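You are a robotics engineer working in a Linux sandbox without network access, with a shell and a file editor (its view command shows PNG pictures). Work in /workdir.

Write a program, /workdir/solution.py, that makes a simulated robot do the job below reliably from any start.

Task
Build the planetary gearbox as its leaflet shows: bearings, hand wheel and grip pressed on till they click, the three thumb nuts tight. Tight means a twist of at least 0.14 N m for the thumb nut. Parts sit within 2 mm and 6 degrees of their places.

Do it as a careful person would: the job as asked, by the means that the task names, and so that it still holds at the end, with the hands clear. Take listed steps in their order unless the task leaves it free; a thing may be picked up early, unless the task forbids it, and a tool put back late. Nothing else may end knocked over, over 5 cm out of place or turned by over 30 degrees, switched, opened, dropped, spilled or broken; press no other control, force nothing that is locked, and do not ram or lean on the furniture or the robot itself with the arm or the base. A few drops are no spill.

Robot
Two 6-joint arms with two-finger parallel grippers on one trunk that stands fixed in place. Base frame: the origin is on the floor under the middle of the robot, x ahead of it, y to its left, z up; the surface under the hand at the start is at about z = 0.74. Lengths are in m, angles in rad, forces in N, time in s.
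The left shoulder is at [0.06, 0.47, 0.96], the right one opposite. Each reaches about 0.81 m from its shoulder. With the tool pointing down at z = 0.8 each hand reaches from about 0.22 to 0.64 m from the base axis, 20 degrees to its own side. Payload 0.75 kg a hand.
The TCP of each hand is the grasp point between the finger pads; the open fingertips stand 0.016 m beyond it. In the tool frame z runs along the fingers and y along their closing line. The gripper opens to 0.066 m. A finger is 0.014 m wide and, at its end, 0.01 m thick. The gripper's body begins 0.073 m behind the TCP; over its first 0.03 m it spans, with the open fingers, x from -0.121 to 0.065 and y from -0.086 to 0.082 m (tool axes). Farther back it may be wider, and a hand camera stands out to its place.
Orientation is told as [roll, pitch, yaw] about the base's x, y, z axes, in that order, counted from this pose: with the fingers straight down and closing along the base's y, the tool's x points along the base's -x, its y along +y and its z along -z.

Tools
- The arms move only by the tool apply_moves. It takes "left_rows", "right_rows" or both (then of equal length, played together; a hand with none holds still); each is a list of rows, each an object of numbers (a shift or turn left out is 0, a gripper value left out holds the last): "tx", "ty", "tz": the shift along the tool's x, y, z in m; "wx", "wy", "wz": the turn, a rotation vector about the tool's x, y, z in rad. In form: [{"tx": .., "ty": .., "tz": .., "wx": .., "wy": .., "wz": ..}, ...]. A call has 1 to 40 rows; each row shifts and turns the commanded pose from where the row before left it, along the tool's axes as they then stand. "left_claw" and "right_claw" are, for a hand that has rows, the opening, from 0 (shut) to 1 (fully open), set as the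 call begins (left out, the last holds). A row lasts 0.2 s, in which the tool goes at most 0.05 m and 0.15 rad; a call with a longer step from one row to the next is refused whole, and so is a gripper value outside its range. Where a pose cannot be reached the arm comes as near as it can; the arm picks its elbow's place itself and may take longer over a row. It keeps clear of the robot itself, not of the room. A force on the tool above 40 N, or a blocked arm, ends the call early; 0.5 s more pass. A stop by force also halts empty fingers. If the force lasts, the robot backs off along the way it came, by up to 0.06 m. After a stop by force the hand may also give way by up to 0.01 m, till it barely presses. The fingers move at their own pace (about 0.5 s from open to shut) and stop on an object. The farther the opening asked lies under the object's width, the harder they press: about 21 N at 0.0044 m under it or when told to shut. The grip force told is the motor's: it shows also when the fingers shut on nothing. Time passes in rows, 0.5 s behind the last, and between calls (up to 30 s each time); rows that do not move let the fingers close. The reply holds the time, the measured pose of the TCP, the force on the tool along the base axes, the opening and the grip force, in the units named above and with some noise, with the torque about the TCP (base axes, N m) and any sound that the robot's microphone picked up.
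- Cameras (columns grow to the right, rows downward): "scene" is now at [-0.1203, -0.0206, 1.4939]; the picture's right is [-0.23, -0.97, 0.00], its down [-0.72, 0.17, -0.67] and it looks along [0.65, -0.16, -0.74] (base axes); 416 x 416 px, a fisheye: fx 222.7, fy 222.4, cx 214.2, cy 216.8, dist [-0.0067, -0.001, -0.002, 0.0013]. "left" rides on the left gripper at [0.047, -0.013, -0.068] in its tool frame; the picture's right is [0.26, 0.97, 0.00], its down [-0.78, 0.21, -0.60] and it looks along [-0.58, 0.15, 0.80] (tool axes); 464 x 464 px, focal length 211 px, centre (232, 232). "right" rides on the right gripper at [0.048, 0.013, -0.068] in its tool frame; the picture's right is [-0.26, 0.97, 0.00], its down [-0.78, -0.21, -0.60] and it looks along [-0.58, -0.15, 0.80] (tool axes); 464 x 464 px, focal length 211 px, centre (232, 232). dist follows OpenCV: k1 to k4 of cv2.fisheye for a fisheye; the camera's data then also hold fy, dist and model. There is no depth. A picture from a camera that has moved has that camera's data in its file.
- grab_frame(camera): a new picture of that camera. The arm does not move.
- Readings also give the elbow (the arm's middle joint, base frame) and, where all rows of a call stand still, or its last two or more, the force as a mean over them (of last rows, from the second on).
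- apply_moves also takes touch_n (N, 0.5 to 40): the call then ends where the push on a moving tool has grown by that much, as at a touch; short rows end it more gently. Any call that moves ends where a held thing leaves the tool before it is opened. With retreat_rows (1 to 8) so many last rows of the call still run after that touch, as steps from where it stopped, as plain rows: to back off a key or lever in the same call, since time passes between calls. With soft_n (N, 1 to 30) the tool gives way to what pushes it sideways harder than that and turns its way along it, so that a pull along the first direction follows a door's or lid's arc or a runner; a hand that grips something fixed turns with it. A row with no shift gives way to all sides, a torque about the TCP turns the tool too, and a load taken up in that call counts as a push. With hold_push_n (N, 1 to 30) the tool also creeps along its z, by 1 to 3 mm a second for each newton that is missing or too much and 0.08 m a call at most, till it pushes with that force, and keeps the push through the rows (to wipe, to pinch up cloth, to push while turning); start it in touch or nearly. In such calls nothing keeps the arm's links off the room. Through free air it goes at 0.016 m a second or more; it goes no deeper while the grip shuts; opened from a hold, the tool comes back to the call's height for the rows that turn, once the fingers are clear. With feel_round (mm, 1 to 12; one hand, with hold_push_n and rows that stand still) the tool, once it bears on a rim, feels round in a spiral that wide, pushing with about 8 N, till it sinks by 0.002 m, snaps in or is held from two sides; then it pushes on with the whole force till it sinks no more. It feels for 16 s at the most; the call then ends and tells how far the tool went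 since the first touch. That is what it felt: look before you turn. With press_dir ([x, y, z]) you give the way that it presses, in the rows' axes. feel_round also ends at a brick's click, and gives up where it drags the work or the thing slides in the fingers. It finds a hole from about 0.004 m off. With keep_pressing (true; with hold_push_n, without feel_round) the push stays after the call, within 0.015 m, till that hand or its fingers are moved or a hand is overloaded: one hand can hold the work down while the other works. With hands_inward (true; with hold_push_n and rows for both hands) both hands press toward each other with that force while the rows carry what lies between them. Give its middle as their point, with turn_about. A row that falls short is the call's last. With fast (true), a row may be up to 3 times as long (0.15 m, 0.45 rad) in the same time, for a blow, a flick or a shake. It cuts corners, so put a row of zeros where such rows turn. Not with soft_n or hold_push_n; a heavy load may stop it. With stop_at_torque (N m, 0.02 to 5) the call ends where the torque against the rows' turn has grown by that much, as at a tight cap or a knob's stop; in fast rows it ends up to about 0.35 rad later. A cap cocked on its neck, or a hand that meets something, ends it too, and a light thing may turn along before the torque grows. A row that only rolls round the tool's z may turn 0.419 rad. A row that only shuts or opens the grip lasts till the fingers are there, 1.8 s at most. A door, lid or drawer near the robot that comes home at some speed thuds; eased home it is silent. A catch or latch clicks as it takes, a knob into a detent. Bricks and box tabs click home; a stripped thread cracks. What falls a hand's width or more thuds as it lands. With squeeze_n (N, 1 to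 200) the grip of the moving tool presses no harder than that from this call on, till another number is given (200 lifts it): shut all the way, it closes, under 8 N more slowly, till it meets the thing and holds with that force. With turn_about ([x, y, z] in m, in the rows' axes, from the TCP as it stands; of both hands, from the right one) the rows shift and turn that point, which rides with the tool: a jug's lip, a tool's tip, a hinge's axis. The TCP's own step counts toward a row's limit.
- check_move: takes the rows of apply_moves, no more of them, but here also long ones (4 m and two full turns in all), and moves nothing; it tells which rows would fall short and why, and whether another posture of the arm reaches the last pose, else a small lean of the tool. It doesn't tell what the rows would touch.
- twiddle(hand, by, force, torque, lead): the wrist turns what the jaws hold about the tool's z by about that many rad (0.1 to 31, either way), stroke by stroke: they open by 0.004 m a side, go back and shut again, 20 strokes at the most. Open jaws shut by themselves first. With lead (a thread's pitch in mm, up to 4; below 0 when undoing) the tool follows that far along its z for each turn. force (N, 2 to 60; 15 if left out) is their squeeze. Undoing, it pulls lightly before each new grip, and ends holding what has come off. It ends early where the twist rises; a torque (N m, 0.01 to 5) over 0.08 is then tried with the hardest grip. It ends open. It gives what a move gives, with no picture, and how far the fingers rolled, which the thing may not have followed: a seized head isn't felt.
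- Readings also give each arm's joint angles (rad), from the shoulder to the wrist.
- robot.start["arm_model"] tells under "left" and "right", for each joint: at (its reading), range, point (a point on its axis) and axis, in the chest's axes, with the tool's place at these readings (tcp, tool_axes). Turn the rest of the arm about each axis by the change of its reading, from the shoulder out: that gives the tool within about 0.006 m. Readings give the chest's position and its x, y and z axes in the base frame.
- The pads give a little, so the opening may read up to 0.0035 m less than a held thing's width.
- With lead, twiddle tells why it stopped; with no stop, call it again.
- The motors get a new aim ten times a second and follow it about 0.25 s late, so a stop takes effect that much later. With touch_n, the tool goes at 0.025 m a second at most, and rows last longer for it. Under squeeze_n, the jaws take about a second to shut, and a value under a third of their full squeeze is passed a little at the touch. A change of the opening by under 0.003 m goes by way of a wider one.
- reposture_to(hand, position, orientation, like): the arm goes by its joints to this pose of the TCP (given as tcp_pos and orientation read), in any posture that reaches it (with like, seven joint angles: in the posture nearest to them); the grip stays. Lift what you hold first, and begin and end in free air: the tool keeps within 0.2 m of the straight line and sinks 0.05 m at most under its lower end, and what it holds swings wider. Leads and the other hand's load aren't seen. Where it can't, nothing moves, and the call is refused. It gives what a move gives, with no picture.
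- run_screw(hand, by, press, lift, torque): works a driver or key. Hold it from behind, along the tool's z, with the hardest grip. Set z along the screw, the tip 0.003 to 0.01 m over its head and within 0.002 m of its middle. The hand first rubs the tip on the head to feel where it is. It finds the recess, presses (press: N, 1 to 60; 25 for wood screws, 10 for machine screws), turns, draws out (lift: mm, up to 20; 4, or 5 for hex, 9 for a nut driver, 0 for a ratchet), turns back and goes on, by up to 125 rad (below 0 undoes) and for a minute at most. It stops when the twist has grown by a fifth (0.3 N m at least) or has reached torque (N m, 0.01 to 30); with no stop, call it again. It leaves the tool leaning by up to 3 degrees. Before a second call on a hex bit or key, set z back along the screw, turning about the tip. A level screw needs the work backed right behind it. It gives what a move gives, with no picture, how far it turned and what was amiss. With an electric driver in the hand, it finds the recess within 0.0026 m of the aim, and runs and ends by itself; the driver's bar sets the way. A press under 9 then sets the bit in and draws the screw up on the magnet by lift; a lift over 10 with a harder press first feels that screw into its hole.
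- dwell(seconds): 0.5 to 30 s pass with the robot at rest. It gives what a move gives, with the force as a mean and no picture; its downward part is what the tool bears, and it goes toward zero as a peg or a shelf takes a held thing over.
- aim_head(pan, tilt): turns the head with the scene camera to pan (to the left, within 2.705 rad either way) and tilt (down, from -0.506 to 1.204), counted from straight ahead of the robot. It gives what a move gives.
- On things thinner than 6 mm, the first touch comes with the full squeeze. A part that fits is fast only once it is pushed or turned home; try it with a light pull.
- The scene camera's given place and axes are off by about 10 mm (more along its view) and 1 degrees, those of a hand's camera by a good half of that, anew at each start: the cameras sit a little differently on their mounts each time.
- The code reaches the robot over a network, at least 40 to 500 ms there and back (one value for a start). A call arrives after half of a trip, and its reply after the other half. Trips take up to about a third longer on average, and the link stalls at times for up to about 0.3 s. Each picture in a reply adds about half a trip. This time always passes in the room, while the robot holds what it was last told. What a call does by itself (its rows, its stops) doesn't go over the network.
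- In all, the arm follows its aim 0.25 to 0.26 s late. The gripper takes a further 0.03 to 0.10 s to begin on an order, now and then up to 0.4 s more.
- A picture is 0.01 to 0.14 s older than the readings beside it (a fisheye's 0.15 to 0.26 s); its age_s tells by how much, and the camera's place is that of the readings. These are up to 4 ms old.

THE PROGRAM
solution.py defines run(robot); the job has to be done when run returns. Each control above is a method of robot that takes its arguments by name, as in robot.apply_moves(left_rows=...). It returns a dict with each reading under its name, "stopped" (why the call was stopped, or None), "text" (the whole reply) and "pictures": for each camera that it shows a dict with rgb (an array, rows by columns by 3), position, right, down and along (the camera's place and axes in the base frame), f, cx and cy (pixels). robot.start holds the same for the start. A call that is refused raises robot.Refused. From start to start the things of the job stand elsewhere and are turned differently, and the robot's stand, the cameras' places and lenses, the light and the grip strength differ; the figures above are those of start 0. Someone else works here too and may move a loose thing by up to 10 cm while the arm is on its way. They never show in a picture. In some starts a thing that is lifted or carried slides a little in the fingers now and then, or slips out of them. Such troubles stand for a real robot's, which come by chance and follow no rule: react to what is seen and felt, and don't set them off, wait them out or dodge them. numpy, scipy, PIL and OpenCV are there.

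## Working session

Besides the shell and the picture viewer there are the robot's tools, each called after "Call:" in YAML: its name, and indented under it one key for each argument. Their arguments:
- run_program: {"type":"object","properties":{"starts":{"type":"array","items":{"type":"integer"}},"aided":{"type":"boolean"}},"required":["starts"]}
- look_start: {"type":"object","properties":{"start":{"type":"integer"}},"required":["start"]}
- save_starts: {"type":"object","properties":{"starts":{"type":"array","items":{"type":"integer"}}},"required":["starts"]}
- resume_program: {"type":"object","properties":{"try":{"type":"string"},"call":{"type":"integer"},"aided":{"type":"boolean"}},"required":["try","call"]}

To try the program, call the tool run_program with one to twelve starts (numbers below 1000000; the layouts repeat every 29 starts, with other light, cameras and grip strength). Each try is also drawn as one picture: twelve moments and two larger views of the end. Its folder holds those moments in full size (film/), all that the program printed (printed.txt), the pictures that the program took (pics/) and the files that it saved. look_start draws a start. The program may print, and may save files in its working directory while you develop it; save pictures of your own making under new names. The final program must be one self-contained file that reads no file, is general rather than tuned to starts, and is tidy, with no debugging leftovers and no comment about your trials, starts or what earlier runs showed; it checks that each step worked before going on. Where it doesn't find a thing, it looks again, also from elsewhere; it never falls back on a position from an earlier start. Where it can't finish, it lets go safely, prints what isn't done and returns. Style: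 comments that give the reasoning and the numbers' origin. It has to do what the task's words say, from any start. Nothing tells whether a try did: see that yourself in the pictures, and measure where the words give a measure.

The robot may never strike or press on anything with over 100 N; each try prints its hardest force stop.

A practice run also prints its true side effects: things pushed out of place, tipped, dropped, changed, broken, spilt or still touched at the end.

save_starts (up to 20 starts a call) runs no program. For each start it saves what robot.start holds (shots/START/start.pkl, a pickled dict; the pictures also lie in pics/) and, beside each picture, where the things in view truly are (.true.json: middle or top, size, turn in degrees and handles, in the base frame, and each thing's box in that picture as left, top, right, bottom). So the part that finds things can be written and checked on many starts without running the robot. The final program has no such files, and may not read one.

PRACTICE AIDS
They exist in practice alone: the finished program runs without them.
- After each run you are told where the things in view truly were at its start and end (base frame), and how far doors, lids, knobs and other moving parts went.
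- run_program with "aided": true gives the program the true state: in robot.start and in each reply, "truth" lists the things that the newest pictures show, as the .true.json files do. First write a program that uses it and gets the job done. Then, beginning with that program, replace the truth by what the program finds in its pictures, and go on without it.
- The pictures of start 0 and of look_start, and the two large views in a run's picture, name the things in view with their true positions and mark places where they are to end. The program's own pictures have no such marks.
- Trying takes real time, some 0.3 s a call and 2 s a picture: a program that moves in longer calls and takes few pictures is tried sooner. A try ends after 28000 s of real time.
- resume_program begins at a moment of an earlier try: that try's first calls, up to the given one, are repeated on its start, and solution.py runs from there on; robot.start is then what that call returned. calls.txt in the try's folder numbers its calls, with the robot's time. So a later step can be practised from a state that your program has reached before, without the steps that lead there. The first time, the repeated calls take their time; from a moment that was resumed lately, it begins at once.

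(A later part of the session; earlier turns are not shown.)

```bash
cd /workdir && cat src/a_geom.py src/b_arm.py
```

```text
import cv2
import numpy as np
from scipy.optimize import least_squares
from scipy.spatial.transform import Rotation

MM = 0.001
UP = np.array([0.0, 0.0, 1.0])


# ---------------------------------------------------------------- poses (4 x 4 matrices)

def shift(x=0.0, y=0.0, z=0.0):
    X = np.eye(4)
    X[:3, 3] = x, y, z
    return X


def turn(axis, angle):
    """A turn about the x, y or z axis (0, 1, 2)."""
    X = np.eye(4)
    i, j = (axis + 1) % 3, (axis + 2) % 3
    X[i, i] = X[j, j] = np.cos(angle)
    X[j, i] = np.sin(angle)
    X[i, j] = -X[j, i]
    return X


def inv(X):
    Y = np.eye(4)
    Y[:3, :3] = X[:3, :3].T
    Y[:3, 3] = -X[:3, :3].T @ X[:3, 3]
    return Y


def carry(X, points):
    return points @ X[:3, :3].T + X[:3, 3]


def nudge(X, step):
    """X turned about its own origin by the rotation vector step[:3] and shifted by step[3:]."""
    Y = X.copy()
    Y[:3, :3] = cv2.Rodrigues(np.array(step[:3], float))[0] @ X[:3, :3]
    Y[:3, 3] += step[3:]
    return Y


def gap(A, B):
    """The step with which nudge takes B to A."""
    return np.r_[Rotation.from_matrix(A[:3, :3] @ B[:3, :3].T).as_rotvec(), A[:3, 3] - B[:3, 3]]


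def raised(X, height):
    return shift(z=height) @ X


def wrap(angle, period=2 * np.pi):
    return (angle + period / 2) % period - period / 2


def heading(vector):
    return np.arctan2(vector[1], vector[0])


def polar(radius, angle):
    return np.stack([radius * np.cos(angle), radius * np.sin(angle)], -1)


def tilt(X):
    return np.arccos(np.clip(X[2, 2], -1, 1))


def weights(*sigmas):
    """The information matrix of independent errors of these sizes."""
    return np.diag(1 / np.square(sigmas))


def weights_in(frame, X, *sigmas):
    """The same for a nudge of X, where the errors are turns about and shifts along the axes of frame."""
    A = np.eye(6)
    A[3:, :3] = np.cross(np.eye(3), (frame - X)[:3, 3]).T
    A = np.kron(np.eye(2), frame[:3, :3].T) @ A
    return A.T @ weights(*sigmas) @ A


DOWN = turn(1, np.pi)  # the tool at roll = pitch = yaw = 0


# ---------------------------------------------------------------- kinematics
# Link lengths and joint ranges as robot.start["arm_model"] gives them, without its idle third joint.

UPPER_ARM, FOREARM, WRIST_TO_TCP = np.array([0.06, 0.0, 0.3]), 0.3, 0.1997
JOINT_LOW = np.array([-3.05, -1.81, 0.04, -3.05, -1.83, -3.05])
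JOINT_HIGH = np.array([3.05, 1.22, 3.10, 3.05, 2.19, 3.05])


class Chain:
    """The geometry of one arm: waist, shoulder, elbow and a ball wrist."""

    def __init__(self, side):
        self.sense = {"left": -1, "right": 1}[side]
        self.shoulder = np.array([0.06, -0.47 * self.sense, 0.96])

    def frames(self, q):
        """The poses of the elbow, the wrist and the tool."""
        elbow = shift(*self.shoulder) @ turn(2, self.sense * q[0]) @ turn(1, q[1]) @ shift(*UPPER_ARM)
        wrist = elbow @ turn(1, q[2]) @ shift(z=FOREARM)
        hand = turn(2, self.sense * q[3]) @ turn(1, q[4]) @ turn(2, self.sense * q[5])
        return elbow, wrist, wrist @ hand @ shift(z=WRIST_TO_TCP)

    def forward(self, q):
        return self.frames(q)[2]

    def inverse(self, X):
        """The elbow-up joint angles for a tool pose; one beyond reach gives the stretched arm."""
        wrist = X[:3, 3] - X[:3, 2] * WRIST_TO_TCP - self.shoulder
        upper, offset = np.linalg.norm(UPPER_ARM), np.arctan2(UPPER_ARM[0], UPPER_ARM[2])
        bend = np.arccos(np.clip((wrist @ wrist - upper ** 2 - FOREARM ** 2) / (2 * upper * FOREARM), -1, 1))
        lean = (np.arctan2(np.hypot(*wrist[:2]), wrist[2])
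                - np.arctan2(FOREARM * np.sin(bend), upper + FOREARM * np.cos(bend)))
        M = (turn(2, heading(wrist)) @ turn(1, lean + bend)).T @ X
        return np.array([self.sense * heading(wrist), lean - offset, bend + offset,
                         self.sense * heading(M[:2, 2]), np.arccos(np.clip(M[2, 2], -1, 1)),
                         self.sense * np.arctan2(M[2, 1], -M[2, 0])])

    def load(self, q):
        """The levers (m) with which the arm's own weight bears on the shoulder and on the elbow."""
        elbow, wrist, tool = (np.hypot(*(X[:2, 3] - self.shoulder[:2])) for X in self.frames(q))
        hand = 0.6 * wrist + 0.4 * tool
        return 0.5 * (elbow + hand), hand - elbow


# ---------------------------------------------------------------- the arms

FULL_OPENING = 0.066
ROW_SHIFT, ROW_TURN, ROWS = 0.045, 0.135, 40  # a tenth under the robot's limits for a row; rows in a call


def reading(reply, side):
    X = np.eye(4)
    X[:3, :3] = Rotation.from_euler("xyz", reply[side + "_orientation"]).as_matrix()
    X[:3, 3] = reply[side + "_tcp_pos"]
    return X @ DOWN


def camera_pose(data):
    X = np.eye(4)
    X[:3, :3] = Rotation.from_matrix(np.c_[data["right"], data["down"], data["along"]]).as_matrix()
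    X[:3, 3] = data["position"]
    return X


class Mishap(Exception):
    """Something did not go as planned; the step is begun again from a fresh look."""


class Link:
    """The robot, with its newest readings at hand."""

    def __init__(self, robot):
        self.robot, self.reply, self.clicks = robot, robot.start, 0

    def call(self, name, **arguments):
        reply = getattr(self.robot, name)(**arguments)
        if "left_tcp_pos" in reply:
            self.reply = reply
        heard = [line for line in reply["text"].splitlines() if line.startswith("heard")]
        self.clicks += any("snap" in line or "click" in line for line in heard)
        return reply


class Arm(Chain):
    """One arm. Poses handed to it are true ones; its encoders read each joint off by a constant and a sag."""

    def __init__(self, link, side):
        super().__init__(side)
        self.link, self.side = link, side
        self.offsets, self.sag = np.zeros(6), np.zeros(2)
        self.mount = inv(reading(link.reply, side)) @ camera_pose(link.reply["pictures"][side])
        self.trend = np.zeros(6)  # the way that each joint last moved
        self.restart()

    @property
    def joints(self):
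        return self.inverse(reading(self.link.reply, self.side))

    @property
    def tool(self):
        return self.actual(self.joints)

    @property
    def width(self):
        return self.link.reply[self.side + "_grip_width"]

    def error(self, q):
        return self.offsets + np.r_[0, self.sag * self.load(q), 0, 0, 0]

    def actual(self, q):
        return self.forward(q + self.error(q))

    def aim(self, X):
        q = self.inverse(X)
        return q - self.error(q - self.offsets)

    def reaches(self, X, margin=0.25):
        """The margin is the elbow's least bend: a nearly stretched arm cannot correct its reach."""
        q = self.aim(X)
        return q[2] > 0.2 + margin and q[4] > 0.25 and (q > JOINT_LOW + 0.08).all() and (q < JOINT_HIGH - 0.08).all()

    def drag(self, q):
        """How far the command leads the joints while they move as they last did (measured in free moves)."""
        lever = self.load(q)[0] - 0.3
        friction = np.array([3.5, 17 + 35 * lever, 9, 4, 6, 5]) * self.trend
        return (friction + [0, -8 - 45 * lever, 0, 0, 0, 0]) * 0.001 + self.lag

    def rows(self, path, pace=1.0):
        """Rows that take the joints through these angles; one that turns back first crosses its friction."""
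        rows = []
        for q in path:
            before, self.trend = self.trend, np.clip(self.trend + (q - self.goal) / 0.002, -1, 1)
            if np.abs(self.trend - before)[:3].max() > 0.9:
                rows += self.steps(self.goal + self.drag(self.goal), 1.0)
            rows += self.steps(q + self.drag(q), pace)
            self.goal = q
        return rows

    def steps(self, q, pace):
        """Rows that take the command to these angles, straight in the joints."""
        start, n, excess = self.inverse(self.command), 0, 2
        while excess > 1:
            n = max(n + 1, int(n * excess))
            poses = [self.command] + [self.forward(start + (q - start) * (k + 1) / n) for k in range(n)]
            steps = np.array([gap(inv(A) @ B, np.eye(4)) for A, B in zip(poses, poses[1:])])
            excess = np.max(np.linalg.norm(steps.reshape(-1, 2, 3), axis=2) / [ROW_TURN, ROW_SHIFT]) / pace
        self.command = poses[-1]
        return [dict(zip(("wx", "wy", "wz", "tx", "ty", "tz"), map(float, step))) for step in steps]

    def act(self, name, **arguments):
        """A call after which the command is the pose that the tool has got to."""
        reply = self.link.call(name, **arguments)
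        self.restart()
        return reply

    def restart(self):
        self.goal, self.command = self.joints, reading(self.link.reply, self.side)
        self.lag, self.synced = np.zeros(6), False

    def play(self, rows, opening=None, **options):
        if opening is not None:
            options[self.side + "_claw"] = float(np.clip(opening / FULL_OPENING, 0, 1))
        for first in range(0, len(rows), ROWS):
            reply = self.link.call("apply_moves", **{self.side + "_rows": rows[first:first + ROWS]}, **options)
            if reply["stopped"]:
                break
        if reply["stopped"]:
            self.restart()
        elif "hold_push_n" in options:  # the command has crept along the push and is left level with the tool
            way = self.command[:3, :3] @ options["press_dir"]
            now = reading(reply, self.side)
            self.command = shift(*way * (way @ (now - self.command)[:3, 3])) @ self.command
            goal = self.forward(self.goal)
            self.goal = self.inverse(shift(*way * (way @ (now - goal)[:3, 3])) @ goal)
        return reply

    def follow(self, poses, pace=1.0, **options):
        return self.play(self.rows([self.aim(X) for X in poses], pace), **options)

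    def move(self, poses, **options):
        """Follow poses on which nothing should stop the hand."""
        stopped = self.follow(poses, **options)["stopped"]
        if stopped:
            raise Mishap(f"the {self.side} arm was stopped: {stopped}")

    def grip(self, opening, rows=1, **options):
        return self.play([{"tx": 0.0}] * rows, opening, **options)

    def sync(self):
        """Make the command known again; only in free air."""
        q = self.goal + self.drag(self.goal)
        self.command, self.synced = self.forward(q), True
        self.link.call("reposture_to", hand=self.side, position=self.command[:3, 3].tolist(),
                       orientation=Rotation.from_matrix((self.command @ DOWN)[:3, :3]).as_euler("xyz").tolist(),
                       like=np.insert(q, 2, 0).tolist())

    def snap(self):
        return self.link.call("grab_frame", camera=self.side)["pictures"][self.side]["rgb"]

    def picture(self, rgb, q, width):
        return Picture(rgb, self.actual(q) @ self.mount, finger_mask(self.mount, width))

    def look(self):
        return self.picture(self.snap(), self.joints, self.width)

    def rise(self, height, pace=1.0, **options):
        start = self.tool
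        n = int(np.ceil(height / 0.02))
        return self.follow([raised(start, height * (k + 1) / n) for k in range(n)], pace, **options)

    def travel(self, X, height, opening=None):
        """Rise to the travel height, cross over and come down to X."""
        start = self.actual(self.goal)
        up = [raised(start, rise) for rise in np.arange(0.03, height - start[2, 3] + 0.029, 0.03)]
        a, b = self.aim(([start] + up)[-1]), self.aim(raised(X, max(0.0, height - X[2, 3])))
        n = int(np.abs(b - a).max() / 0.4) + 1
        across = [self.actual(a + (b - a) * (k + 1) / n) for k in range(n)]
        self.move(up + [raised(Y, max(0.0, height - Y[2, 3])) for Y in across])
        self.sync()
        down = [raised(X, rise) for rise in np.arange(0, height - X[2, 3], 0.04)[::-1]]
        if down or opening is not None:
            self.move(down or [X], opening=opening)

    def arrive(self, X, tolerance=0.5 * MM, tries=4, rise=0.024):
        """Come down to X until it is met sideways.

        Friction leaves each joint short of its aim, by much the same whenever it comes the same way. So the
        hand always comes from above, with the joints that a descent hardly moves coming from one side, and
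        what was missing is added to the next try's aim."""
        goal = self.aim(X)
        above, aside = self.aim(raised(X, rise)) - goal, np.array([0.008, 0, -0.008, 0.015, 0, 0.015])
        for attempt in range(tries):
            path = [goal + above * (1 - t) + aside * max(0, 1 - 1.5 * t) for t in np.arange(7) / 6]
            self.move([self.actual(q) for q in path])
            miss = gap(X, self.tool)
            if np.hypot(*miss[3:5]) < tolerance and np.linalg.norm(miss[:3]) < 0.012 and -0.005 < miss[5] < 0.002:
                break
            if attempt < tries - 1:
                self.lag = self.lag + (goal - self.joints) * (0.7 if attempt else 1)
        return miss

    def sink(self, height, stride=6 * MM):
        """Command one move straight down to that height. The arm is soft: it presses with about 1 N for each mm
        that it is held short."""
        way, start = self.tool[2, 3] - height, self.actual(self.goal)
        n = int(np.ceil(way / stride))
        if n > 0:
            self.follow([raised(start, -way * (k + 1) / n) for k in range(n)])
        return self.tool[2, 3] - height

    def lower(self, height):
        """Go on down to that height, making up once for what friction holds back."""
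        if self.sink(height) > 1 * MM:
            self.sink(height)
        return self.tool[2, 3] - height

    def press(self, force, rows=5, **options):
        """Push straight down with that force."""
        start = self.tool
        way = (inv(self.forward(self.aim(start))) @ self.forward(self.aim(raised(start, -0.01))))[:3, 3]
        return self.play([{"tx": 0.0}] * rows, hold_push_n=force, press_dir=(way / np.linalg.norm(way)).tolist(),
                         **options)


def hand_pose(point, yaw, pitch=0.0):
    """The tool at a point, closing level; it looks out along yaw and leans back from it by pitch."""
    return shift(*point) @ turn(2, yaw) @ turn(1, -pitch) @ DOWN
```

Call:
resume_program:
  try: "017_start29"
  call: 312
  aided: true

```text
start 29: the program ran to its end; ended at 1200 s after 340 calls; force stops 0; side effects: none; picture: runs/018_start29/film.png
truly, at the start (base frame, m): gearbox base middle [0.337, 0.11, 0.778], turned -1.0 degrees; sun gear middle [0.359, 0.411, 0.782], turned -165.0 degrees; planet gear middle [0.498, -0.356, 0.747], turned -103.0 degrees; planet gear middle [0.317, -0.112, 0.755], turned 61.0 degrees; planet gear middle [0.32, -0.041, 0.755], turned 6.0 degrees; ring gear middle [0.488, 0.398, 0.755], turned 21.0 degrees; three-armed carrier middle [0.536, 0.051, 0.753], turned 113.0 degrees; spacer middle [0.395, 0.252, 0.756], turned 24.0 degrees; spacer middle [0.494, -0.198, 0.756], turned 85.0 degrees; spacer middle [0.532, -0.127, 0.756], turned -100.0 degrees; spacer middle [0.439, -0.023, 0.756], turned 71.0 degrees; ball bearing middle [0.405, -0.034, 0.758], turned -89.0 degrees; ball bearing middle [0.405, -0.09, 0.758], turned -89.0 degrees; ball bearing middle [0.406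, -0.146, 0.758], turned -89.0 degrees; ball bearing middle [0.407, -0.202, 0.758], turned -89.0 degrees; thumb nut middle [0.442, 0.256, 0.755], turned 124.0 degrees
truly, at the end (base frame, m): gearbox base middle [0.336, 0.116, 0.778], turned 1.0 degrees; sun gear middle [0.336, 0.116, 0.794], turned 117.0 degrees; planet gear middle [0.304, 0.096, 0.767], turned -58.0 degrees; planet gear middle [0.336, 0.153, 0.767], turned 88.0 degrees; planet gear middle [0.369, 0.098, 0.767], turned 41.0 degrees; ring gear middle [0.341, 0.123, 0.775], turned -19.0 degrees; three-armed carrier middle [0.329, 0.111, 0.796], turned 121.0 degrees; spacer middle [0.336, 0.153, 0.783], turned 14.0 degrees; spacer middle [0.532, -0.127, 0.756], turned -100.0 degrees; spacer middle [0.378, 0.086, 0.785], turned 62.0 degrees; ball bearing middle [0.469, -0.072, 0.751], turned 174.0 degrees; ball bearing middle [0.336, 0.153, 0.772], turned -71.0 degrees; ball bearing middle [0.369, 0.097, 0.772], turned -20.0 degrees; ball bearing middle [0.304, 0.096, 0.772], turned -91.0 degrees; thumb nut middle [0.442, 0.256, 0.755], turned 124.0 degrees; hand wheel middle [0.551, 0.164, 0.759], turned 157.0 degrees
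```

```bash
cd /workdir && cat src/c_vision.py src/d_shapes.py
```

```text
# ---------------------------------------------------------------- pictures and the fit of a shape to their edges

FOCAL, CENTRE, SIZE = 210.9, 231.5, 464  # hand cameras; the centre counted from the first pixel's middle


def pixels(points):
    """Where points given in a hand camera's frame appear."""
    return points[..., :2] / np.maximum(points[..., 2:], 0.004) * FOCAL + CENTRE


def sample(image, uv):
    uv = np.asarray(uv, np.float32)
    flat = uv.reshape(1, -1, 2) if uv.ndim < 3 else uv
    values = cv2.remap(image, flat[..., 0], flat[..., 1], cv2.INTER_LINEAR)
    return values.reshape(uv.shape[:-1] + image.shape[2:])


ANY = np.zeros(3)


class Shape:
    """Edge points of a thing, with upright solid or hollow cylinders that stand for its bulk. Built in mm.

    An edge may name a mix of red, green and blue that rises across it, outward for a circle."""

    def __init__(self):
        self.marks = np.zeros((0, 3, 3))  # for each edge point: its place, its tangent and its colour
        self.limbs, self.solids = [], []

    def add(self, points, tangents, colour):
        self.marks = np.vstack([self.marks, np.stack(np.broadcast_arrays(points * MM, tangents, colour), 1)])

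    def outline(self, corners, n, colour=ANY):
        for a, b in zip(np.array(corners), np.array(corners)[1:]):
            self.add(a + np.outer((np.arange(n) + 0.5) / n, b - a), (b - a) / np.linalg.norm(b - a), colour)

    def circle(self, radius, z, n, at=(0, 0), colour=ANY):
        angle = np.arange(n) * 2 * np.pi / n
        self.add(np.c_[polar(radius, angle) + at, np.full(n, z)], np.c_[polar(1, angle + np.pi / 2), np.zeros(n)],
                 colour)

    def limb(self, radius, low, high, n, at=(0, 0)):
        """The two lines along which a cylinder's side turns away from the eye."""
        self.limbs.append((np.array(at) * MM, radius * MM, (low + (high - low) * (np.arange(n) + 0.5) / n) * MM))

    def solid(self, radius, low, high, bore=0, at=(0, 0)):
        self.solids.append(np.array([*at, low, high, radius, bore]) * MM)

    def tube(self, radius, bore, height, n, at=(0, 0)):
        for z in (0, height):
            self.circle(radius, z, n, at)
        if bore:
            self.circle(bore, height, max(12, int(n * bore / radius)), at)
        self.limb(radius, 0.5, height - 0.5, height // 2, at)
        self.solid(radius, 0, height, bore, at)

    def join(self, other, X, edges):
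        """Take in the bulk, and perhaps the edge points, of another shape that stands upright at X."""
        for x, y, low, high, radius, bore in other.solids:
            x, y, z = carry(X, np.array([x, y, 0]))
            self.solids.append(np.array([x, y, low + z, high + z, radius, bore]))
        if edges:
            self.add(carry(X, other.marks[:, 0]) / MM, other.marks[:, 1] @ X[:3, :3].T, other.marks[:, 2])

    def distance(self, points):
        """How far points are from the bulk; below zero inside."""
        x, y, low, high, radius, bore = np.array(self.solids).T
        out, z = np.hypot(points[..., :1] - x, points[..., 1:2] - y), points[..., 2:]
        return np.maximum(np.maximum(out - radius, np.where(bore > 0, bore - out, -1)),
                          np.maximum(z - high, low - z)).min(-1)

    def edges(self, eye):
        marks = [self.marks]
        for at, radius, heights in self.limbs:
            spread = np.arccos(min(1.0, radius / np.linalg.norm(eye[:2] - at)))
            for side in (-1, 1):
                foot = np.r_[at + polar(radius, heading(eye[:2] - at) + side * spread), 0]
                marks.append(np.stack(np.broadcast_arrays(foot + np.outer(heights, UP), -side * UP, ANY), 1))
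        return np.vstack(marks)

    def hides(self, points, eye):
        """Which points' rays to the eye pass through a solid (shrunk by 0.1 mm, to spare its own edges)."""
        if not self.solids:
            return np.zeros(len(points), bool)
        x, y, low, high, radius, bore = np.array(self.solids).T
        ray = (eye - points)[:, :, None] + 1e-9
        ends = (low + 0.1 * MM - points[:, 2:]) / ray[:, 2], (high - 0.1 * MM - points[:, 2:]) / ray[:, 2]
        enter, leave = np.clip(np.minimum(*ends), 0, 1), np.clip(np.maximum(*ends), 0, 1)
        x, y = points[:, :1] - x, points[:, 1:2] - y
        closest = np.clip(-(x * ray[:, 0] + y * ray[:, 1]) / (ray[:, 0] ** 2 + ray[:, 1] ** 2), enter, leave)
        first, least, last = (np.hypot(x + t * ray[:, 0], y + t * ray[:, 1]) for t in (enter, closest, leave))
        return ((leave > enter) & (least < radius - 0.05 * MM) & (np.maximum(first, last) > bore + 0.05 * MM)).any(1)


class Fit:
    """A fitted pose, the information that the picture gave about it, and the share of edges that agree."""

    def __init__(self, pose, information, share, seen):
        self.pose, self.information, self.share, self.seen = pose, information, share, seen


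class Picture:
    """A hand camera's picture, with the camera's pose and a mask of what the fingers cover."""

    def __init__(self, rgb, camera, covered):
        self.rgb, self.camera, self.covered = rgb, camera, covered
        self.smooth = cv2.GaussianBlur(rgb.astype(np.float32), (0, 0), 0.6)
        self.slope = [cv2.Scharr(self.smooth, -1, *order) / 32 for order in ((1, 0), (0, 1))]

    def project(self, points):
        return pixels(carry(inv(self.camera), points))

    def clear(self, uv):
        index = np.clip(np.round(uv).astype(int), 0, SIZE - 1)
        return (np.abs(uv - CENTRE) < CENTRE - 4).all(-1) & (self.covered[index[..., 1], index[..., 0]] == 0)

    def trace(self, X, points, tangents):
        """The pixels of a shape's edge points and the edges' normals there."""
        uv = self.project(carry(X, points))
        along = self.project(carry(X, points + 0.1 * MM * tangents)) - uv
        along /= np.linalg.norm(along, axis=1, keepdims=True) + 1e-12
        return uv, np.c_[-along[:, 1], along[:, 0]]

    def visible(self, shape, X, others=()):
        """The edge points that neither the shape itself, the others (shape, pose) nor the fingers hide."""
        eye = self.camera[:3, 3]
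        marks = shape.edges(carry(inv(X), eye))
        world = carry(X, marks[:, 0])
        keep = self.clear(self.project(world))
        for other, Y in ((shape, X), *others):
            keep[keep] = ~other.hides(carry(inv(Y), world[keep]), carry(inv(Y), eye))
        return marks[keep].transpose(1, 0, 2)

    def seek(self, uv, normals, colours, reach):
        """The offset to the likeliest edge along each normal, and its weight (0 where there is none)."""
        steps = np.arange(-reach - 1, reach + 1.1, 0.5)
        path = uv[:, None] + steps[:, None] * normals[:, None]
        change = sample(self.slope[0], path) * normals[:, None, :1] + sample(self.slope[1], path) * normals[:, None, 1:]
        size = np.where(colours.any(1)[:, None], (change * colours[:, None]).sum(2), np.sqrt(np.square(change).mean(2)))
        inner = size[:, 2:-2]
        peak = (inner >= size[:, 1:-3]) & (inner > size[:, 3:-1]) & (inner > 2.5)  # 2.5: above the grain
        score = peak * inner / (np.abs(inner) + 12) * np.exp(-0.5 * (steps[2:-2] / (0.55 * reach)) ** 2)
        best, row = score.argmax(1) + 2, np.arange(len(uv))
        before, top, after = size[row, best - 2], size[row, best], size[row, best + 2]
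        fine = np.clip(0.5 * (before - after) / np.minimum(before - 2 * top + after, -1e-6), -0.6, 0.6)
        return steps[best] + fine, np.where(score.max(1) > 0, top / (np.abs(top) + 12), 0)

    def fit(self, shape, X, trust, reaches=(6, 4, 3, 2, 2), others=(), guess=None):
        """Draw the shape from X onto the picture's edges; trust is the information behind guess (X if None)."""
        guess = X if guess is None else guess
        for reach in reaches:
            points, tangents, colours = self.visible(shape, X, others)
            if len(points) < 8:
                return Fit(X, np.zeros((6, 6)), 0.0, 0)
            uv, normals = self.trace(X, points, tangents)
            offset, strength = self.seek(uv, normals, colours, reach)
            found = uv + offset[:, None] * normals
            for _ in range(3):
                uv, normals = self.trace(X, points, tangents)
                miss = ((found - uv) * normals).sum(1)
                J = self.sensitivity(X, points, normals)
                weight = strength / (1 + (miss / (0.28 * reach)) ** 2) / 0.4 ** 2  # an edge is good to 0.4 px
                information = J.T @ (J * weight[:, None])
                X = nudge(X, np.linalg.solve(information + trust, J.T @ (weight * miss) + trust @ gap(guess, X)))
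        return Fit(X, information, np.mean((np.abs(miss) < 0.8) & (strength > 0)), len(points))

    def sensitivity(self, X, points, normals):
        """How far each edge point's pixel moves along its normal for each part of a nudge of X."""
        world = carry(X, points)
        local = carry(inv(self.camera), world)
        push = np.c_[normals, -(normals * local[:, :2]).sum(1) / local[:, 2]] * FOCAL / local[:, 2:]
        push = push @ self.camera[:3, :3].T
        return np.c_[np.cross(world - X[:3, 3], push), push]


# ---------------------------------------------------------------- the fingers as their camera sees them
# Measured in pictures at several openings: the tip is an edge from x = -0.7 to 9.3 mm at z = 16 mm, and the
# two outlines that show run back from its ends with these slopes.

TIP_NEAR, TIP_FAR = np.array([9.3, 0.5, 16]), np.array([-0.7, 0, 16])
RUN_NEAR, RUN_FAR = np.array([0.1674, 0.519, -1]), np.array([-0.3612, 0.0984, -1])
BRIGHT = np.ones(3) / 3


def finger_shape(width):
    shape = Shape()
    for side in (-1, 1):
        mirror, half = np.array([1, side, 1]), np.array([0, width / MM / 2, 0])
        for a, b, n in ((TIP_NEAR + 0.2 * (TIP_FAR - TIP_NEAR), TIP_NEAR + 0.8 * (TIP_FAR - TIP_NEAR), 4),
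                        (TIP_FAR + 2 * RUN_FAR, TIP_FAR + 46 * RUN_FAR, 24),
                        (TIP_NEAR + 19 * RUN_NEAR, TIP_NEAR + 2 * RUN_NEAR, 14)):
            shape.outline([(end + half) * mirror for end in (a, b)[::side]], n, BRIGHT)
    return shape


def finger_mask(mount, width, margin=3):
    blade = [TIP_NEAR, TIP_FAR, TIP_FAR + 70 * RUN_FAR, TIP_NEAR + 50 * RUN_NEAR, (17.6, 3, -34), (-26, 40, -54)]
    root = [(16, 3, -22), (16, 22, -16), (17, 45, -30), (19, 50, -54), (19, 4, -54), (-26, 50, -54), (-26, 7, -54)]
    mask = np.zeros((SIZE, SIZE), np.uint8)
    for side in (-1, 1):
        for corners in (blade, root):
            corners = (np.array(corners) * MM + [0, width / 2, 0]) * [1, side, 1]
            cv2.fillConvexPoly(mask, cv2.convexHull(np.round(pixels(carry(inv(mount), corners))).astype(np.int32)), 1)
    return cv2.dilate(mask, np.ones((2 * margin + 1,) * 2, np.uint8))


def sight_fingers(rgb, mount, width):
    """The tool's pose in a picture whose camera is put at the given mount, which may be 15 mm off.

    The fingers have windows with edges much like their outline. Only beside the outline is it bright, and
    several guesses are followed up, of which the one that agrees best wins."""
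    picture, shape = Picture(rgb, mount, np.zeros((SIZE, SIZE), np.uint8)), finger_shape(width)
    grey = np.sqrt(cv2.GaussianBlur(picture.smooth.mean(2), (0, 0), 1.5) + 1)
    shifts = np.mgrid[-15:15.1:1.5, -15:15.1:1.5, -15:15.1:1.5].reshape(3, -1).T * MM
    normals = picture.trace(np.eye(4), shape.marks[:, 0], shape.marks[:, 1])[1]
    uv = picture.project(shape.marks[:, 0] + shifts[:, None])
    score, fits = (sample(grey, uv + 4 * normals) - sample(grey, uv - 4 * normals)).sum(1), []
    for _ in range(16):
        best = shifts[score.argmax()]
        score[np.linalg.norm(shifts - best, axis=1) < 3.1 * MM] = -np.inf
        fits.append(picture.fit(shape, shift(*best), weights(0.012, 0.012, 0.012, 0.01, 0.01, 0.01), (8, 5, 3, 2),
                                guess=np.eye(4)))
    return max(fits, key=lambda fit: fit.share)


# ---------------------------------------------------------------- the parts
# Sizes in mm, measured in close pictures. A part's origin is the middle of its foot, and z is its axis.

TABLE, MAT = 0.740, 0.748
POSTS = polar(37.5, np.arange(3) * 2 * np.pi / 3)
CRANK = np.array([18.0, 0.0])  # the pin on the hand wheel
SQUARE = np.array([[1, 1], [-1, 1], [-1, -1], [1, -1], [1, 1]])
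RED = np.array([0.7, -0.7, 0])


def base_shape():
    shape = Shape()
    shape.circle(75, 12, 120)
    shape.circle(75, 2, 60)
    shape.solid(75, 0, 12)
    for post in POSTS:
        shape.limb(3.95, 15, 59, 14, post)
        shape.circle(3, 61, 16, post)
        shape.solid(3.9, 12, 60, at=post)
    shape.circle(3.3, 19.6, 12)
    return shape


def teeth_shape(count, flank):
    """Teeth with these (radius, half width) corners; their flanks end under a roof, at z = 1.8 and 12.35."""
    shape = Shape()
    for k in range(count):
        spin = turn(2, k * 2 * np.pi / count)
        for side in (-1, 1):
            for z in (1.8, 12.35):
                shape.outline(carry(spin, np.array([(r, side * half, z) for r, half in flank])), 1)
        (root, wide), (middle, half) = flank[:2]
        shape.solid(0.75 * wide, 1.8, 12.35, at=spin[:2, 0] * (0.6 * root + 0.4 * middle))
        shape.solid(0.67 * half, 1.8, 12.35, at=spin[:2, 0] * middle)
    return shape


def sun_shape():
    shape = Shape()
    shape.circle(15.5, 14, 36)
    shape.solid(21, 0, 13)
    shape.limb(3.95, 16, 59, 14)
    shape.solid(3.9, 13, 61.5)
    shape.solid(2.8, 61.5, 68)
    return shape


def square_shape():
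    """The square end of the sun's shaft."""
    shape = Shape()
    shape.outline(np.c_[2.4 * SQUARE, np.full(5, 68)], 4)
    for corner in 2.8 * SQUARE[:4]:
        shape.outline([[*corner, 63], [*corner, 67]], 3)
    shape.solid(2.8, 61.5, 68)
    return shape


def planet_shape():
    shape = Shape()
    shape.circle(15.5, 14, 36)
    shape.circle(11.3, 13.2, 36)
    shape.circle(11.2, 8, 24)
    shape.circle(5.1, 8, 24)
    shape.solid(21, 0, 13.2, 11.3)
    shape.solid(15, 0, 8, 5.1)
    return shape


def bearing_shape():
    """Steel mirrors its surroundings; only the red seal has edges that keep their place."""
    shape = Shape()
    shape.circle(8.95, 7, 36, colour=-RED)
    shape.circle(5.9, 7, 24, colour=RED)
    shape.solid(11, 0, 7, 4.2)
    return shape


def ring_shape():
    shape = Shape()
    shape.circle(68.2, 14, 180)
    shape.circle(68.2, 0, 120)
    shape.solid(68.2, 0, 14, 54)
    return shape


def tube_shape(radius, bore, height):
    shape = Shape()
    shape.tube(radius, bore, height, int(16 + 2 * radius))
    return shape


def carrier_shape():
    shape = Shape()
    shape.tube(15.5, 11.3, 10, 36)
    shape.circle(5, 4, 14)
    shape.solid(15.5, 0, 4, 5)
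    for post in POSTS:
        shape.tube(10.5, 4.4, 10, 28, post)
        along = post / 37.5
        for across in (7.5 * along[::-1] * [-1, 1], 7.5 * along[::-1] * [1, -1]):
            for z in (0, 10):
                shape.outline([[*along * 15 + across, z], [*along * 29 + across, z]], 6)
        for out in (19, 22, 25, 28):
            shape.solid(7.2, 0, 10, at=along * out)
    return shape


def wheel_shape():
    shape = tube_shape(27, 0, 10)
    shape.outline(np.c_[3.2 * SQUARE, np.full(5, 10)], 4)
    shape.limb(3.9, 11, 21, 6, CRANK)
    shape.circle(3.9, 10, 12, CRANK)
    shape.circle(3.2, 22, 12, CRANK)
    shape.solid(3.8, 10, 21.5, at=CRANK)
    return shape


def grip_shape():
    shape = tube_shape(8, 0, 22)
    shape.circle(4.2, 0, 12)
    return shape


class Kind:
    """A sort of part: its outer radius and height, how wide it is where it is held, and how high up that is.

    period: the turn after which it fits again, 0 if any will do. reversible: either end may be up."""

    def __init__(self, name, shape, radius, height, width, level, period=0.0, reversible=False):
        self.name, self.shape, self.period, self.reversible = name, shape, period, reversible
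        self.radius, self.height, self.width, self.level = radius * MM, height * MM, width * MM, level * MM


SUN = Kind("sun gear", sun_shape(), 21, 68, 8, 52)
PLANET = Kind("planet gear", planet_shape(), 21, 14, 42, 8)
BEARING = Kind("ball bearing", bearing_shape(), 11, 7, 22, 5, reversible=True)
RING = Kind("ring gear", ring_shape(), 68, 14, 14, 8, reversible=True)
SPACER = Kind("spacer", tube_shape(7, 4.5, 16), 7, 16, 14, 9, reversible=True)
CARRIER = Kind("carrier", carrier_shape(), 48, 10, 15, 7, 2 * np.pi / 3)
NUT = Kind("thumb nut", tube_shape(12.4, 4.1, 14), 12.5, 14, 25, 9, reversible=True)
WHEEL = Kind("hand wheel", wheel_shape(), 27, 10, 54, 7, np.pi / 2)
GRIP = Kind("grip", grip_shape(), 8, 25, 16, 14)
GEAR_TEETH = teeth_shape(15, [(16, 2.04), (18.75, 1.93), (21.2, 0.7)])
RING_TEETH = teeth_shape(45, [(59, 2.7), (56.25, 1.8), (54, 0.8)])


class Part:
    def __init__(self, kind, pose):
        self.kind, self.pose = kind, pose

    @property
    def middle(self):
        return carry(self.pose, UP * min(self.kind.height, 0.025) / 2)


class Seat(Part):
    """A part's place on the base: over which point, how high its foot ends, and where it meets its pin."""

    def __init__(self, kind, at, foot, entry):
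        super().__init__(kind, shift(*np.r_[at, foot] * MM))
        self.entry = (entry - foot) * MM


def leaflet():
    """The steps in the leaflet's order. Each part rests on the one before; the sun's shaft ends at 80 mm."""
    middle, posts = [(0, 0)], list(POSTS)
    return [[Seat(kind, at, foot, entry) for at in places] for kind, places, foot, entry in (
        (SUN, middle, 12, 19.6), (PLANET, posts, 12, 61), (BEARING, posts, 20, 61), (RING, middle, 12, 26),
        (SPACER, posts, 27, 61), (CARRIER, middle, 43, 80), (BEARING, middle, 47, 80), (NUT, posts, 53, 61),
        (SPACER, middle, 54, 80), (WHEEL, middle, 70, 80), (GRIP, middle, 80, 92))]
```

```bash
cd /workdir && cat src/e_calib.py src/f_plan.py src/h_job.py exp2.py dev.py
```

```text
# ---------------------------------------------------------------- calibration

def root(information, floor):
    """The matrix that scales a pose's error to unit size, given its information and a floor under its spread."""
    spread = np.linalg.inv(information + weights(1, 1, 1, 0.1, 0.1, 0.1)) + np.diag(np.square(floor))
    return np.linalg.cholesky(np.linalg.inv(spread)).T


def calibrate(arms, fingers, sightings, base, known=1):
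    """Fit both arms' joint offsets, sag and camera mounts, and the base's place, to all sightings.

    fingers: for each arm, the camera's pose that a Fit of its fingers began from, and that Fit.
    sightings: (arm, joint readings, the camera's pose then assumed, the Fit of the base)."""
    mounts = [inv(fit.pose) @ mount for mount, fit in fingers]
    finger_scales = [root(fit.information, [0.004] * 3 + [0.4 * MM] * 3) for _, fit in fingers]
    scales = [root(fit.information, [0.003] * 3 + [0.4 * MM] * 3) for *_, fit in sightings]
    spread = np.r_[np.tile([0.04] * 6 + [0.02] * 2 + [0.03] * 3 + [0.01] * 3, 2), known * 30, known, known]

    def apply(x):
        for arm, mount, part in zip(arms, mounts, x[:28].reshape(2, 14)):
            arm.offsets, arm.sag, arm.mount = part[:6], part[6:8], nudge(np.eye(4), part[8:]) @ mount
        return nudge(base, [0, 0, x[28], x[29], x[30], 0])

    def misses(x):
        place = apply(x)
        parts = [scale @ gap(mount @ inv(arm.mount), fit.pose)
                 for arm, (mount, fit), scale in zip(arms, fingers, finger_scales)]
        parts += [scale @ gap(camera @ inv(arm.actual(q) @ arm.mount) @ place, fit.pose)
                  for (arm, q, camera, fit), scale in zip(sightings, scales)]
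        return np.r_[np.concatenate(parts), x / spread]

    result = least_squares(misses, np.zeros(31), x_scale=0.01, loss="soft_l1", f_scale=2, ftol=1e-4)
    return apply(result.x), np.sqrt(np.square(result.fun[12:-31].reshape(-1, 6)).mean(1))


def sight_base(picture, shape, X, sweep):
    """Fit the base after sweeping the camera's aim by up to that many rad for the dark disc's rim."""
    grey = np.log(cv2.GaussianBlur(picture.smooth.mean(2), (0, 0), 1.5) + 10)
    slope = [cv2.Scharr(grey, -1, *order) / 32 * (picture.covered == 0) for order in ((1, 0), (0, 1))]
    rim, seen = shape.marks[:120], inv(picture.camera) @ X
    normals = picture.trace(X, rim[:, 0], rim[:, 1])[1]
    aims = np.arange(-sweep, sweep, 0.007)
    tries = np.array([turn(0, a) @ turn(1, b) @ shift(*(k * seen[:3, 3])) @ seen
                      for a in aims for b in aims for k in (-0.07, -0.035, 0, 0.035, 0.07)])
    uv = pixels(rim[:, 0] @ tries[:, :3, :3].transpose(0, 2, 1) + tries[:, None, :3, 3])
    score = np.clip(sample(slope[0], uv) * normals[:, 0] + sample(slope[1], uv) * normals[:, 1], -0.02, 0.06).sum(1)
    return picture.fit(shape, picture.camera @ tries[score.argmax()], weights(0.06, 0.06, 0.1, 0.02, 0.02, 0.02),
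                       (10, 8, 6, 5, 4, 3, 2, 2))


# ---------------------------------------------------------------- what lies where, and how the hands get at it

PAD = np.array([3.0, 0, 10]) * MM  # the middle of the patch with which the fingertips hold a thing
MAT_SIZE = np.array([0.32, 0.70])
YAWS = np.arange(36) * np.pi / 18
PITCHES = np.arange(-12, 18) * 0.05  # farther either way, the gripper's body would come down on the table
BODY = np.array([(x, y, -73) for x in np.linspace(-121, 65, 13) for y in np.linspace(-86, 82, 12)]) * MM


def finger_points(opening, backs=(0, 5, 11, 18, 26, 36, 48, 62)):
    """Points on the fingers (as seen, and at least 14 by 10 mm), so many mm back from the tips."""
    return np.array([(x, side * (opening / MM / 2 + y), 16 - back) for back in backs for side in (-1, 1)
                     for x in np.linspace(min(-7, -0.7 - 0.361 * back), 9.3 + 0.167 * back, 4)
                     for y in np.linspace(0, max(10, 0.52 * back), 3)]) * MM


def tip_height(X):
    return carry(X, finger_points(0, [0]))[:, 2].min()


def lowest(kind, X):
    """The height of a part's lowest point."""
    x, y, low, high, radius, _ = np.array(kind.shape.solids).T
    return min((carry(X, np.c_[x, y, z])[:, 2] - radius * np.sin(tilt(X))).min() for z in (low, high))


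def upright(X):
    return tilt(X) < 0.09


def level(X, height):
    return shift(*X[:2, 3], height) @ turn(2, heading(X[:, 0]))


class Bench:
    """The mat, the gearbox as far as it is built, and the loose parts."""

    def __init__(self):
        self.mat = self.base = None
        self.gearbox, self.fitted, self.loose = base_shape(), [], []

    def add(self, part):
        """Bearings and the carrier have no play on the base, so their edges help to follow it."""
        self.fitted.append(part)
        self.gearbox.join(part.kind.shape, part.pose, edges=part.kind in (BEARING, CARRIER))

    def inside(self, points):
        """How far within the mat's outline points are."""
        return (MAT_SIZE / 2 - np.abs(carry(inv(self.mat), points)[..., :2])).min(-1)

    def floor(self, points):
        return np.where(self.inside(points) > -3 * MM, MAT, TABLE)

    def things(self, but=None):
        return [(self.gearbox, self.base)] + [(part.kind.shape, part.pose) for part in self.loose if part is not but]

    def distance(self, points, but=None):
        return np.min([shape.distance(carry(inv(X), points)) for shape, X in self.things(but)], axis=0)

    def room(self, X, opening, but=None):
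        """The hand's clearance. The body is far from the TCP, where errors are larger, and keeps 4 mm more."""
        body = carry(X, BODY)
        return min(self.distance(carry(X, finger_points(opening)), but).min(),
                   np.minimum(self.distance(body), body[:, 2] - self.floor(body)).min() - 4 * MM)

    def cost(self, arm, X, opening, but=None):
        """How awkward a pose is, in rad of pitch; None if it will not do."""
        if not all(arm.reaches(raised(X, height)) for height in (0, 0.06)):
            return None
        room, q = self.room(X, opening, but), arm.aim(X)
        if room < -1 * MM:  # the points on the fingers overstate them by more than that
            return None
        # The leaflet stands behind the mat and leans back, so the body should not reach far over that edge.
        body = carry(X, BODY)
        beyond = (carry(inv(self.mat), body)[:, 0] - MAT_SIZE[0] / 2 - 0.3 * (body[:, 2] - TABLE)).max()
        return (60 * max(0, 6 * MM - room) + 0.05 * abs(q[5]) + 0.1 * abs(q[3]) + 0.3 * max(0, 0.9 - q[2])
                + 10 * max(0, beyond - 0.04))

    def hold(self, part, point, yaw, pitch, pad):
        """The tool with its pads at a point of a part, or as near as keeps the fingertips off the ground."""
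        X = hand_pose(point, yaw, pitch) @ shift(*-pad)
        tips = carry(X, finger_points(span(part, X) + 0.012, [0]))
        ground = np.maximum(self.floor(tips) + 1.5 * MM, part.pose[2, 3] + 1 * MM if upright(part.pose) else 0)
        return raised(X, max(0.0, (ground - tips[:, 2]).max()))

    def grasps(self, arm, part, pitch, pad=PAD):
        """The (cost, tool pose) of each way to take a part at that pitch, the best first."""
        found = []
        for point, yaw in handles(part):
            X = self.hold(part, point, yaw, pitch, pad)
            cost = self.cost(arm, X, span(part, X) + 0.012, part)
            if cost is not None:
                found.append((cost + abs(X[:3, 1] @ part.pose[:3, 2]), X))
        return sorted(found, key=lambda grasp: grasp[0])

    def place(self, seat):
        return self.base @ seat.pose

    def placing(self, arm, seat, in_hand):
        """The (cost, tool pose) of the best way to bring a part that is held so to its seat, or None."""
        period, found = seat.kind.period, []
        for spin in np.arange(0, 6.28, period) if period else YAWS:
            X = self.place(seat) @ turn(2, spin) @ inv(in_hand)
            cost = self.cost(arm, raised(X, RELEASE.get(seat.kind, 0)), seat.kind.width + 0.007)
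            if cost is not None:
                found.append((cost, X))
        return min(found, key=lambda placing: placing[0], default=None)


RELEASE = {BEARING: 7 * MM}  # its pocket is 6 mm deep and has no room for the fingers


def handles(part):
    """The points at which the fingers may take a part, each with the hand's yaw."""
    kind, X = part.kind, part.pose
    if kind is RING:  # by the rim, teeth and all
        frames = [turn(2, yaw) @ shift(y=side * 0.0612) for yaw in YAWS for side in (-1, 1)]
    elif kind is CARRIER:  # by an arm, between hub and eye
        frames = [turn(2, k * kind.period) @ shift(x=0.022) @ turn(2, flip) for k in range(3) for flip in (0, np.pi)]
    else:  # across the axis; what lies on its side is taken squarely across or by its ends
        yaws = YAWS[::9] if 0.7 < tilt(X) < 2.4 else YAWS
        return [(carry(X, UP * kind.level), heading(X[:, 2]) + yaw) for yaw in yaws]
    return [(carry(X @ frame, UP * kind.level), heading((X @ frame)[:, 0])) for frame in frames]


def span(part, X):
    """How wide a part is between the fingers of a tool at X."""
    slant = abs(X[:3, 1] @ part.pose[:3, 2])
    return part.kind.width * np.sqrt(1 - slant ** 2) + min(part.kind.height, 0.025) * slant


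# ---------------------------------------------------------------- the job

TRAVEL = 0.93  # what hangs from the hand at this height clears the finished gearbox
HOVER = 10 * MM


class Job:
    def __init__(self, robot):
        self.link, self.bench = Link(robot), Bench()
        self.arms = [Arm(self.link, side) for side in ("left", "right")]
        self.arm = self.held = None  # the arm at work, and its part with the pose in the tool's frame

    def park(self, arm):
        """Out to the arm's own side, clear of the other arm and of the mat's middle."""
        point = np.array([0.33, -0.4 * arm.sense, 0.98])
        arm.travel(hand_pose(point, heading(point - arm.shoulder), 0.3), 0.95)

    def use(self, arm):
        if self.arm not in (None, arm):
            self.park(self.arm)
        self.arm = arm

    def see_held(self, picture):
        """Find how the part sits in the fingers. The pads fix it across, but it may slide and pivot on them."""
        arm, kind = self.arm, self.held.kind
        if arm.width < 0.5 * min(kind.width, kind.height):
            raise Mishap(f"the {kind.name} is not in the fingers")
        pad, guess = arm.tool @ shift(*PAD), arm.tool @ self.held.pose
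        spin = 0.02 if kind is CARRIER else 0.1
        trust = weights_in(pad, guess, 0.015, 0.04, spin, 2 * MM, 0.4 * MM, 2 * MM)
        fit = picture.fit(kind.shape, guess, trust, (8, 6, 4, 3, 2, 2))
        self.held.pose = inv(arm.tool) @ fit.pose
        return fit

    def see_base(self, picture):
        """Follow the base. The pose is kept as this arm sees it here, with what error its calibration has left."""
        bench = self.bench
        others = [(self.held.kind.shape, self.arm.tool @ self.held.pose)] if self.held else []
        fit = picture.fit(bench.gearbox, level(bench.base, MAT), weights(0.002, 0.002, 0.03, 3 * MM, 3 * MM, 0.4 * MM),
                          (8, 6, 4, 3, 2, 2), others)
        bench.base = level(fit.pose, fit.pose[2, 3])
        return fit

    def observe(self):
        picture = self.arm.look()
        if self.held:
            self.see_held(picture)
        self.see_base(picture)
        return picture

    def aligned(self, seat, X):
        """The tool pose near X at which the held part is in its seat. A tilt under 2 degrees is within both the
        picture's error and the play on a post, and is left alone."""
        have, want = X @ self.held.pose, self.bench.place(seat)
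        lean = np.cross(have[:3, 2], UP)
        spin = wrap(heading(want[:, 0]) - heading(have[:, 0]), seat.kind.period) if seat.kind.period else 0
        turned = nudge(have, np.r_[lean * (np.linalg.norm(lean) > 0.035) + UP * spin, want[:3, 3] - have[:3, 3]])
        return turned @ inv(self.held.pose)

    def line_up(self, seat, X, height, tolerance=0.7 * MM):
        """Hover at that height over the seat until the picture shows the part above it."""
        X = self.aligned(seat, X)
        for _ in range(3):
            self.arm.arrive(raised(X, height))
            self.observe()
            X = self.aligned(seat, X)
            if np.hypot(*((X - self.arm.tool) @ self.held.pose)[:2, 3]) < tolerance:
                break
        return X

    def grasp(self, arm, part, X):
        """Take a part with the tool at X, which follows the part as the closer pictures correct its pose."""
        self.use(arm)
        opening = span(part, X) + 0.012
        arm.travel(raised(X, 0.05), TRAVEL, opening)
        for attempt in range(4):
            before = part.pose
            self.see_loose(arm.look(), part)
            X = follow_part(part, before) @ X
            if attempt and np.hypot(*(X - arm.tool)[:2, 3]) < 1.5 * MM:
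                break
            arm.arrive(raised(X, 0.022), 1 * MM)
        arm.lower(X[2, 3])
        arm.grip(0, 3)
        self.held = Part(part.kind, inv(arm.tool) @ part.pose)
        self.bench.loose.remove(part)
        arm.rise(0.04)
        self.see_held(arm.look())

    def see_loose(self, picture, part):
        fit = picture.fit(part.kind.shape, part.pose, weights(0.01, 0.01, 0.05, 4 * MM, 4 * MM, 1.5 * MM),
                          (10, 8, 6, 4, 3, 2, 2), self.bench.things(part))
        part.pose = fit.pose
        return fit


def follow_part(part, before):
    """The level motion of a part's handle since it was thought to be at that pose."""
    a, b = (carry(X, UP * part.kind.level) for X in (before, part.pose))
    axis = 0 if part.kind.period else 2
    turned = wrap(heading(part.pose[:, axis]) - heading(before[:, axis])) if axis == 0 or tilt(before) > 0.7 else 0
    return shift(*b) @ turn(2, turned) @ shift(*-a)
from dev import *
import sys
class LogLink(Link):
    def __init__(s,robot): super().__init__(robot); s.n=0; s.truth=robot.start.get('truth'); s.shots=[]; s.trace=[]; s.tag=''
    def call(s,name,**k):
        r=super().call(name,**k); s.n+=1
        if r.get('truth'): s.truth=r['truth']
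        s.trace.append((name,k,{a:b for a,b in r.items() if a not in('pictures','truth','arm_model')}))
        extra=[l for l in r['text'].split('\n') if not l.startswith(('left_','right_','time','chest','head','stops so','left joints','right joints'))]
        if name!='grab_frame' and (r['stopped'] or extra): print('  [%d]'%s.n,name,r['stopped'],extra)
        return r
KINDS={'sun gear':SUN,'planet gear':PLANET,'ball bearing':BEARING,'ring gear':RING,'spacer':SPACER,'three-armed carrier':CARRIER,'thumb nut':NUT,'hand wheel':WHEEL,'crank grip':GRIP}
def tpose(t):
    k=KINDS[t['name']]; X=shift(*t['centre'][:2],t['centre'][2]-t['size'][2]/2)@turn(2,np.radians(t['yaw']))
    return X@turn(2,np.pi/2)@shift(x=-.0094) if k is CARRIER else X
mm=lambda v:(np.asarray(v)*1e3).round(1)
_look=Arm.look
def look(a):
    p=_look(a); j=a.link.job; a.link.shots.append(dict(tag=a.link.tag,n=a.link.n,side=a.side,rgb=p.rgb,camera=p.camera,mount=a.mount,tool=a.tool,width=a.width,truth=a.link.truth,q=a.joints,B=j.bench.base,held=j.held and (j.held.kind.name,j.held.pose),fitted=[(q.kind.name,q.pose) for q in j.bench.fitted])); return p
Arm.look=look
class X(Job):
    def __init__(s,robot,state):
        st=pickle.load(open(state,'rb')); s.link=LogLink(robot); s.link.job=s; s.link.n=st['n']; s.arms=[]; s.bench=b=Bench(); s.arm=s.held=None
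        for d in st['arms']:
            a=Arm.__new__(Arm); a.__dict__.update(d); a.link=s.link; s.arms.append(a)
        s.L,s.R=s.arms; by={k.name:k for k in KINDS.values()}
        if 'vars' in st:
            b.base=st['vars']['B']; b.mat=shift(.434,.092,MAT)@turn(2,np.radians(1)); L=leaflet()
            for seat in sum(L[:3],[]): b.add(seat)
            b.loose=[Part(KINDS[t['name']],tpose(t)) for t in st['vars']['T'] if t['name'] in KINDS and np.linalg.norm(t['centre'][:2]-b.base[:2,3])>.07]
        else:
            b.base,b.mat=st['base'],st['mat']; b.loose=[Part(by[n],P) for n,P in st['loose']]
            for n,P in st['fitted']: b.add(Part(by[n],P))
        s.arm=next((a for a in s.arms if a.tool[2,3]<.95),None)
    def save(s):
        b=s.bench; pickle.dump(dict(n=s.link.n,arms=[{k:v for k,v in a.__dict__.items() if k!='link'} for a in s.arms],base=b.base,mat=b.mat,loose=[(p.kind.name,p.pose) for p in b.loose],fitted=[(p.kind.name,p.pose) for p in b.fitted]),open('state%d.pkl'%s.link.n,'wb')); print('saved',s.link.n,'t',s.link.reply['time'])
    def end(s): pickle.dump((s.link.shots,s.link.trace),open('log.pkl','wb'))
    def true(s,kind,p):
        t=min([t for t in s.link.truth if KINDS.get(t['name']) is kind],key=lambda t:np.linalg.norm(np.array(t['centre'][:2])-p[:2]),default=None); return t and (t['centre'],t['yaw'],t['tilt'])
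    def choose(s,seat,pitches=np.arange(0,.75,.1),pad=PAD,arms=None):
        for pitch in pitches:
            out=[]
            for part in s.bench.loose:
                if part.kind is seat.kind:
                    for a in arms or s.arms:
                        for c,G in s.bench.grasps(a,part,pitch,pad)[:4]:
                            p=s.bench.placing(a,seat,inv(G)@part.pose)
                            if p: out.append((c+p[0],a,part,G,p[1]))
            if out: o=min(out,key=lambda o:o[0]); print('plan',seat.kind.name,o[1].side,'pitch %.1f cost %.2f'%(pitch,o[0])); return o[1:]
    def fetch(s,seat,**k):
        a,part,G,Y=s.choose(seat,**k); s.link.tag=seat.kind.name; s.grasp(a,part,G); print('  held',mm(s.held.pose[:3,3]),'w',a.width,'t',s.link.reply['time'])
        a.travel(raised(s.aligned(seat,Y),seat.entry+.035),TRAVEL); s.observe(); return a,Y
def guard(f):
    def run(robot):
        box=[]; sys.stdout=open('out.txt','w',buffering=1)
        try: f(robot,box)
        except Exception: print(traceback.format_exc()[-900:])
        if box: box[0].end()
        sys.stdout=sys.__stdout__
    return run
import glob,pickle,os,time,traceback
exec(''.join(open(f).read() for f in sorted(glob.glob('/workdir/src/*.py'))))
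np.set_printoptions(precision=2,suppress=True,linewidth=220)
```

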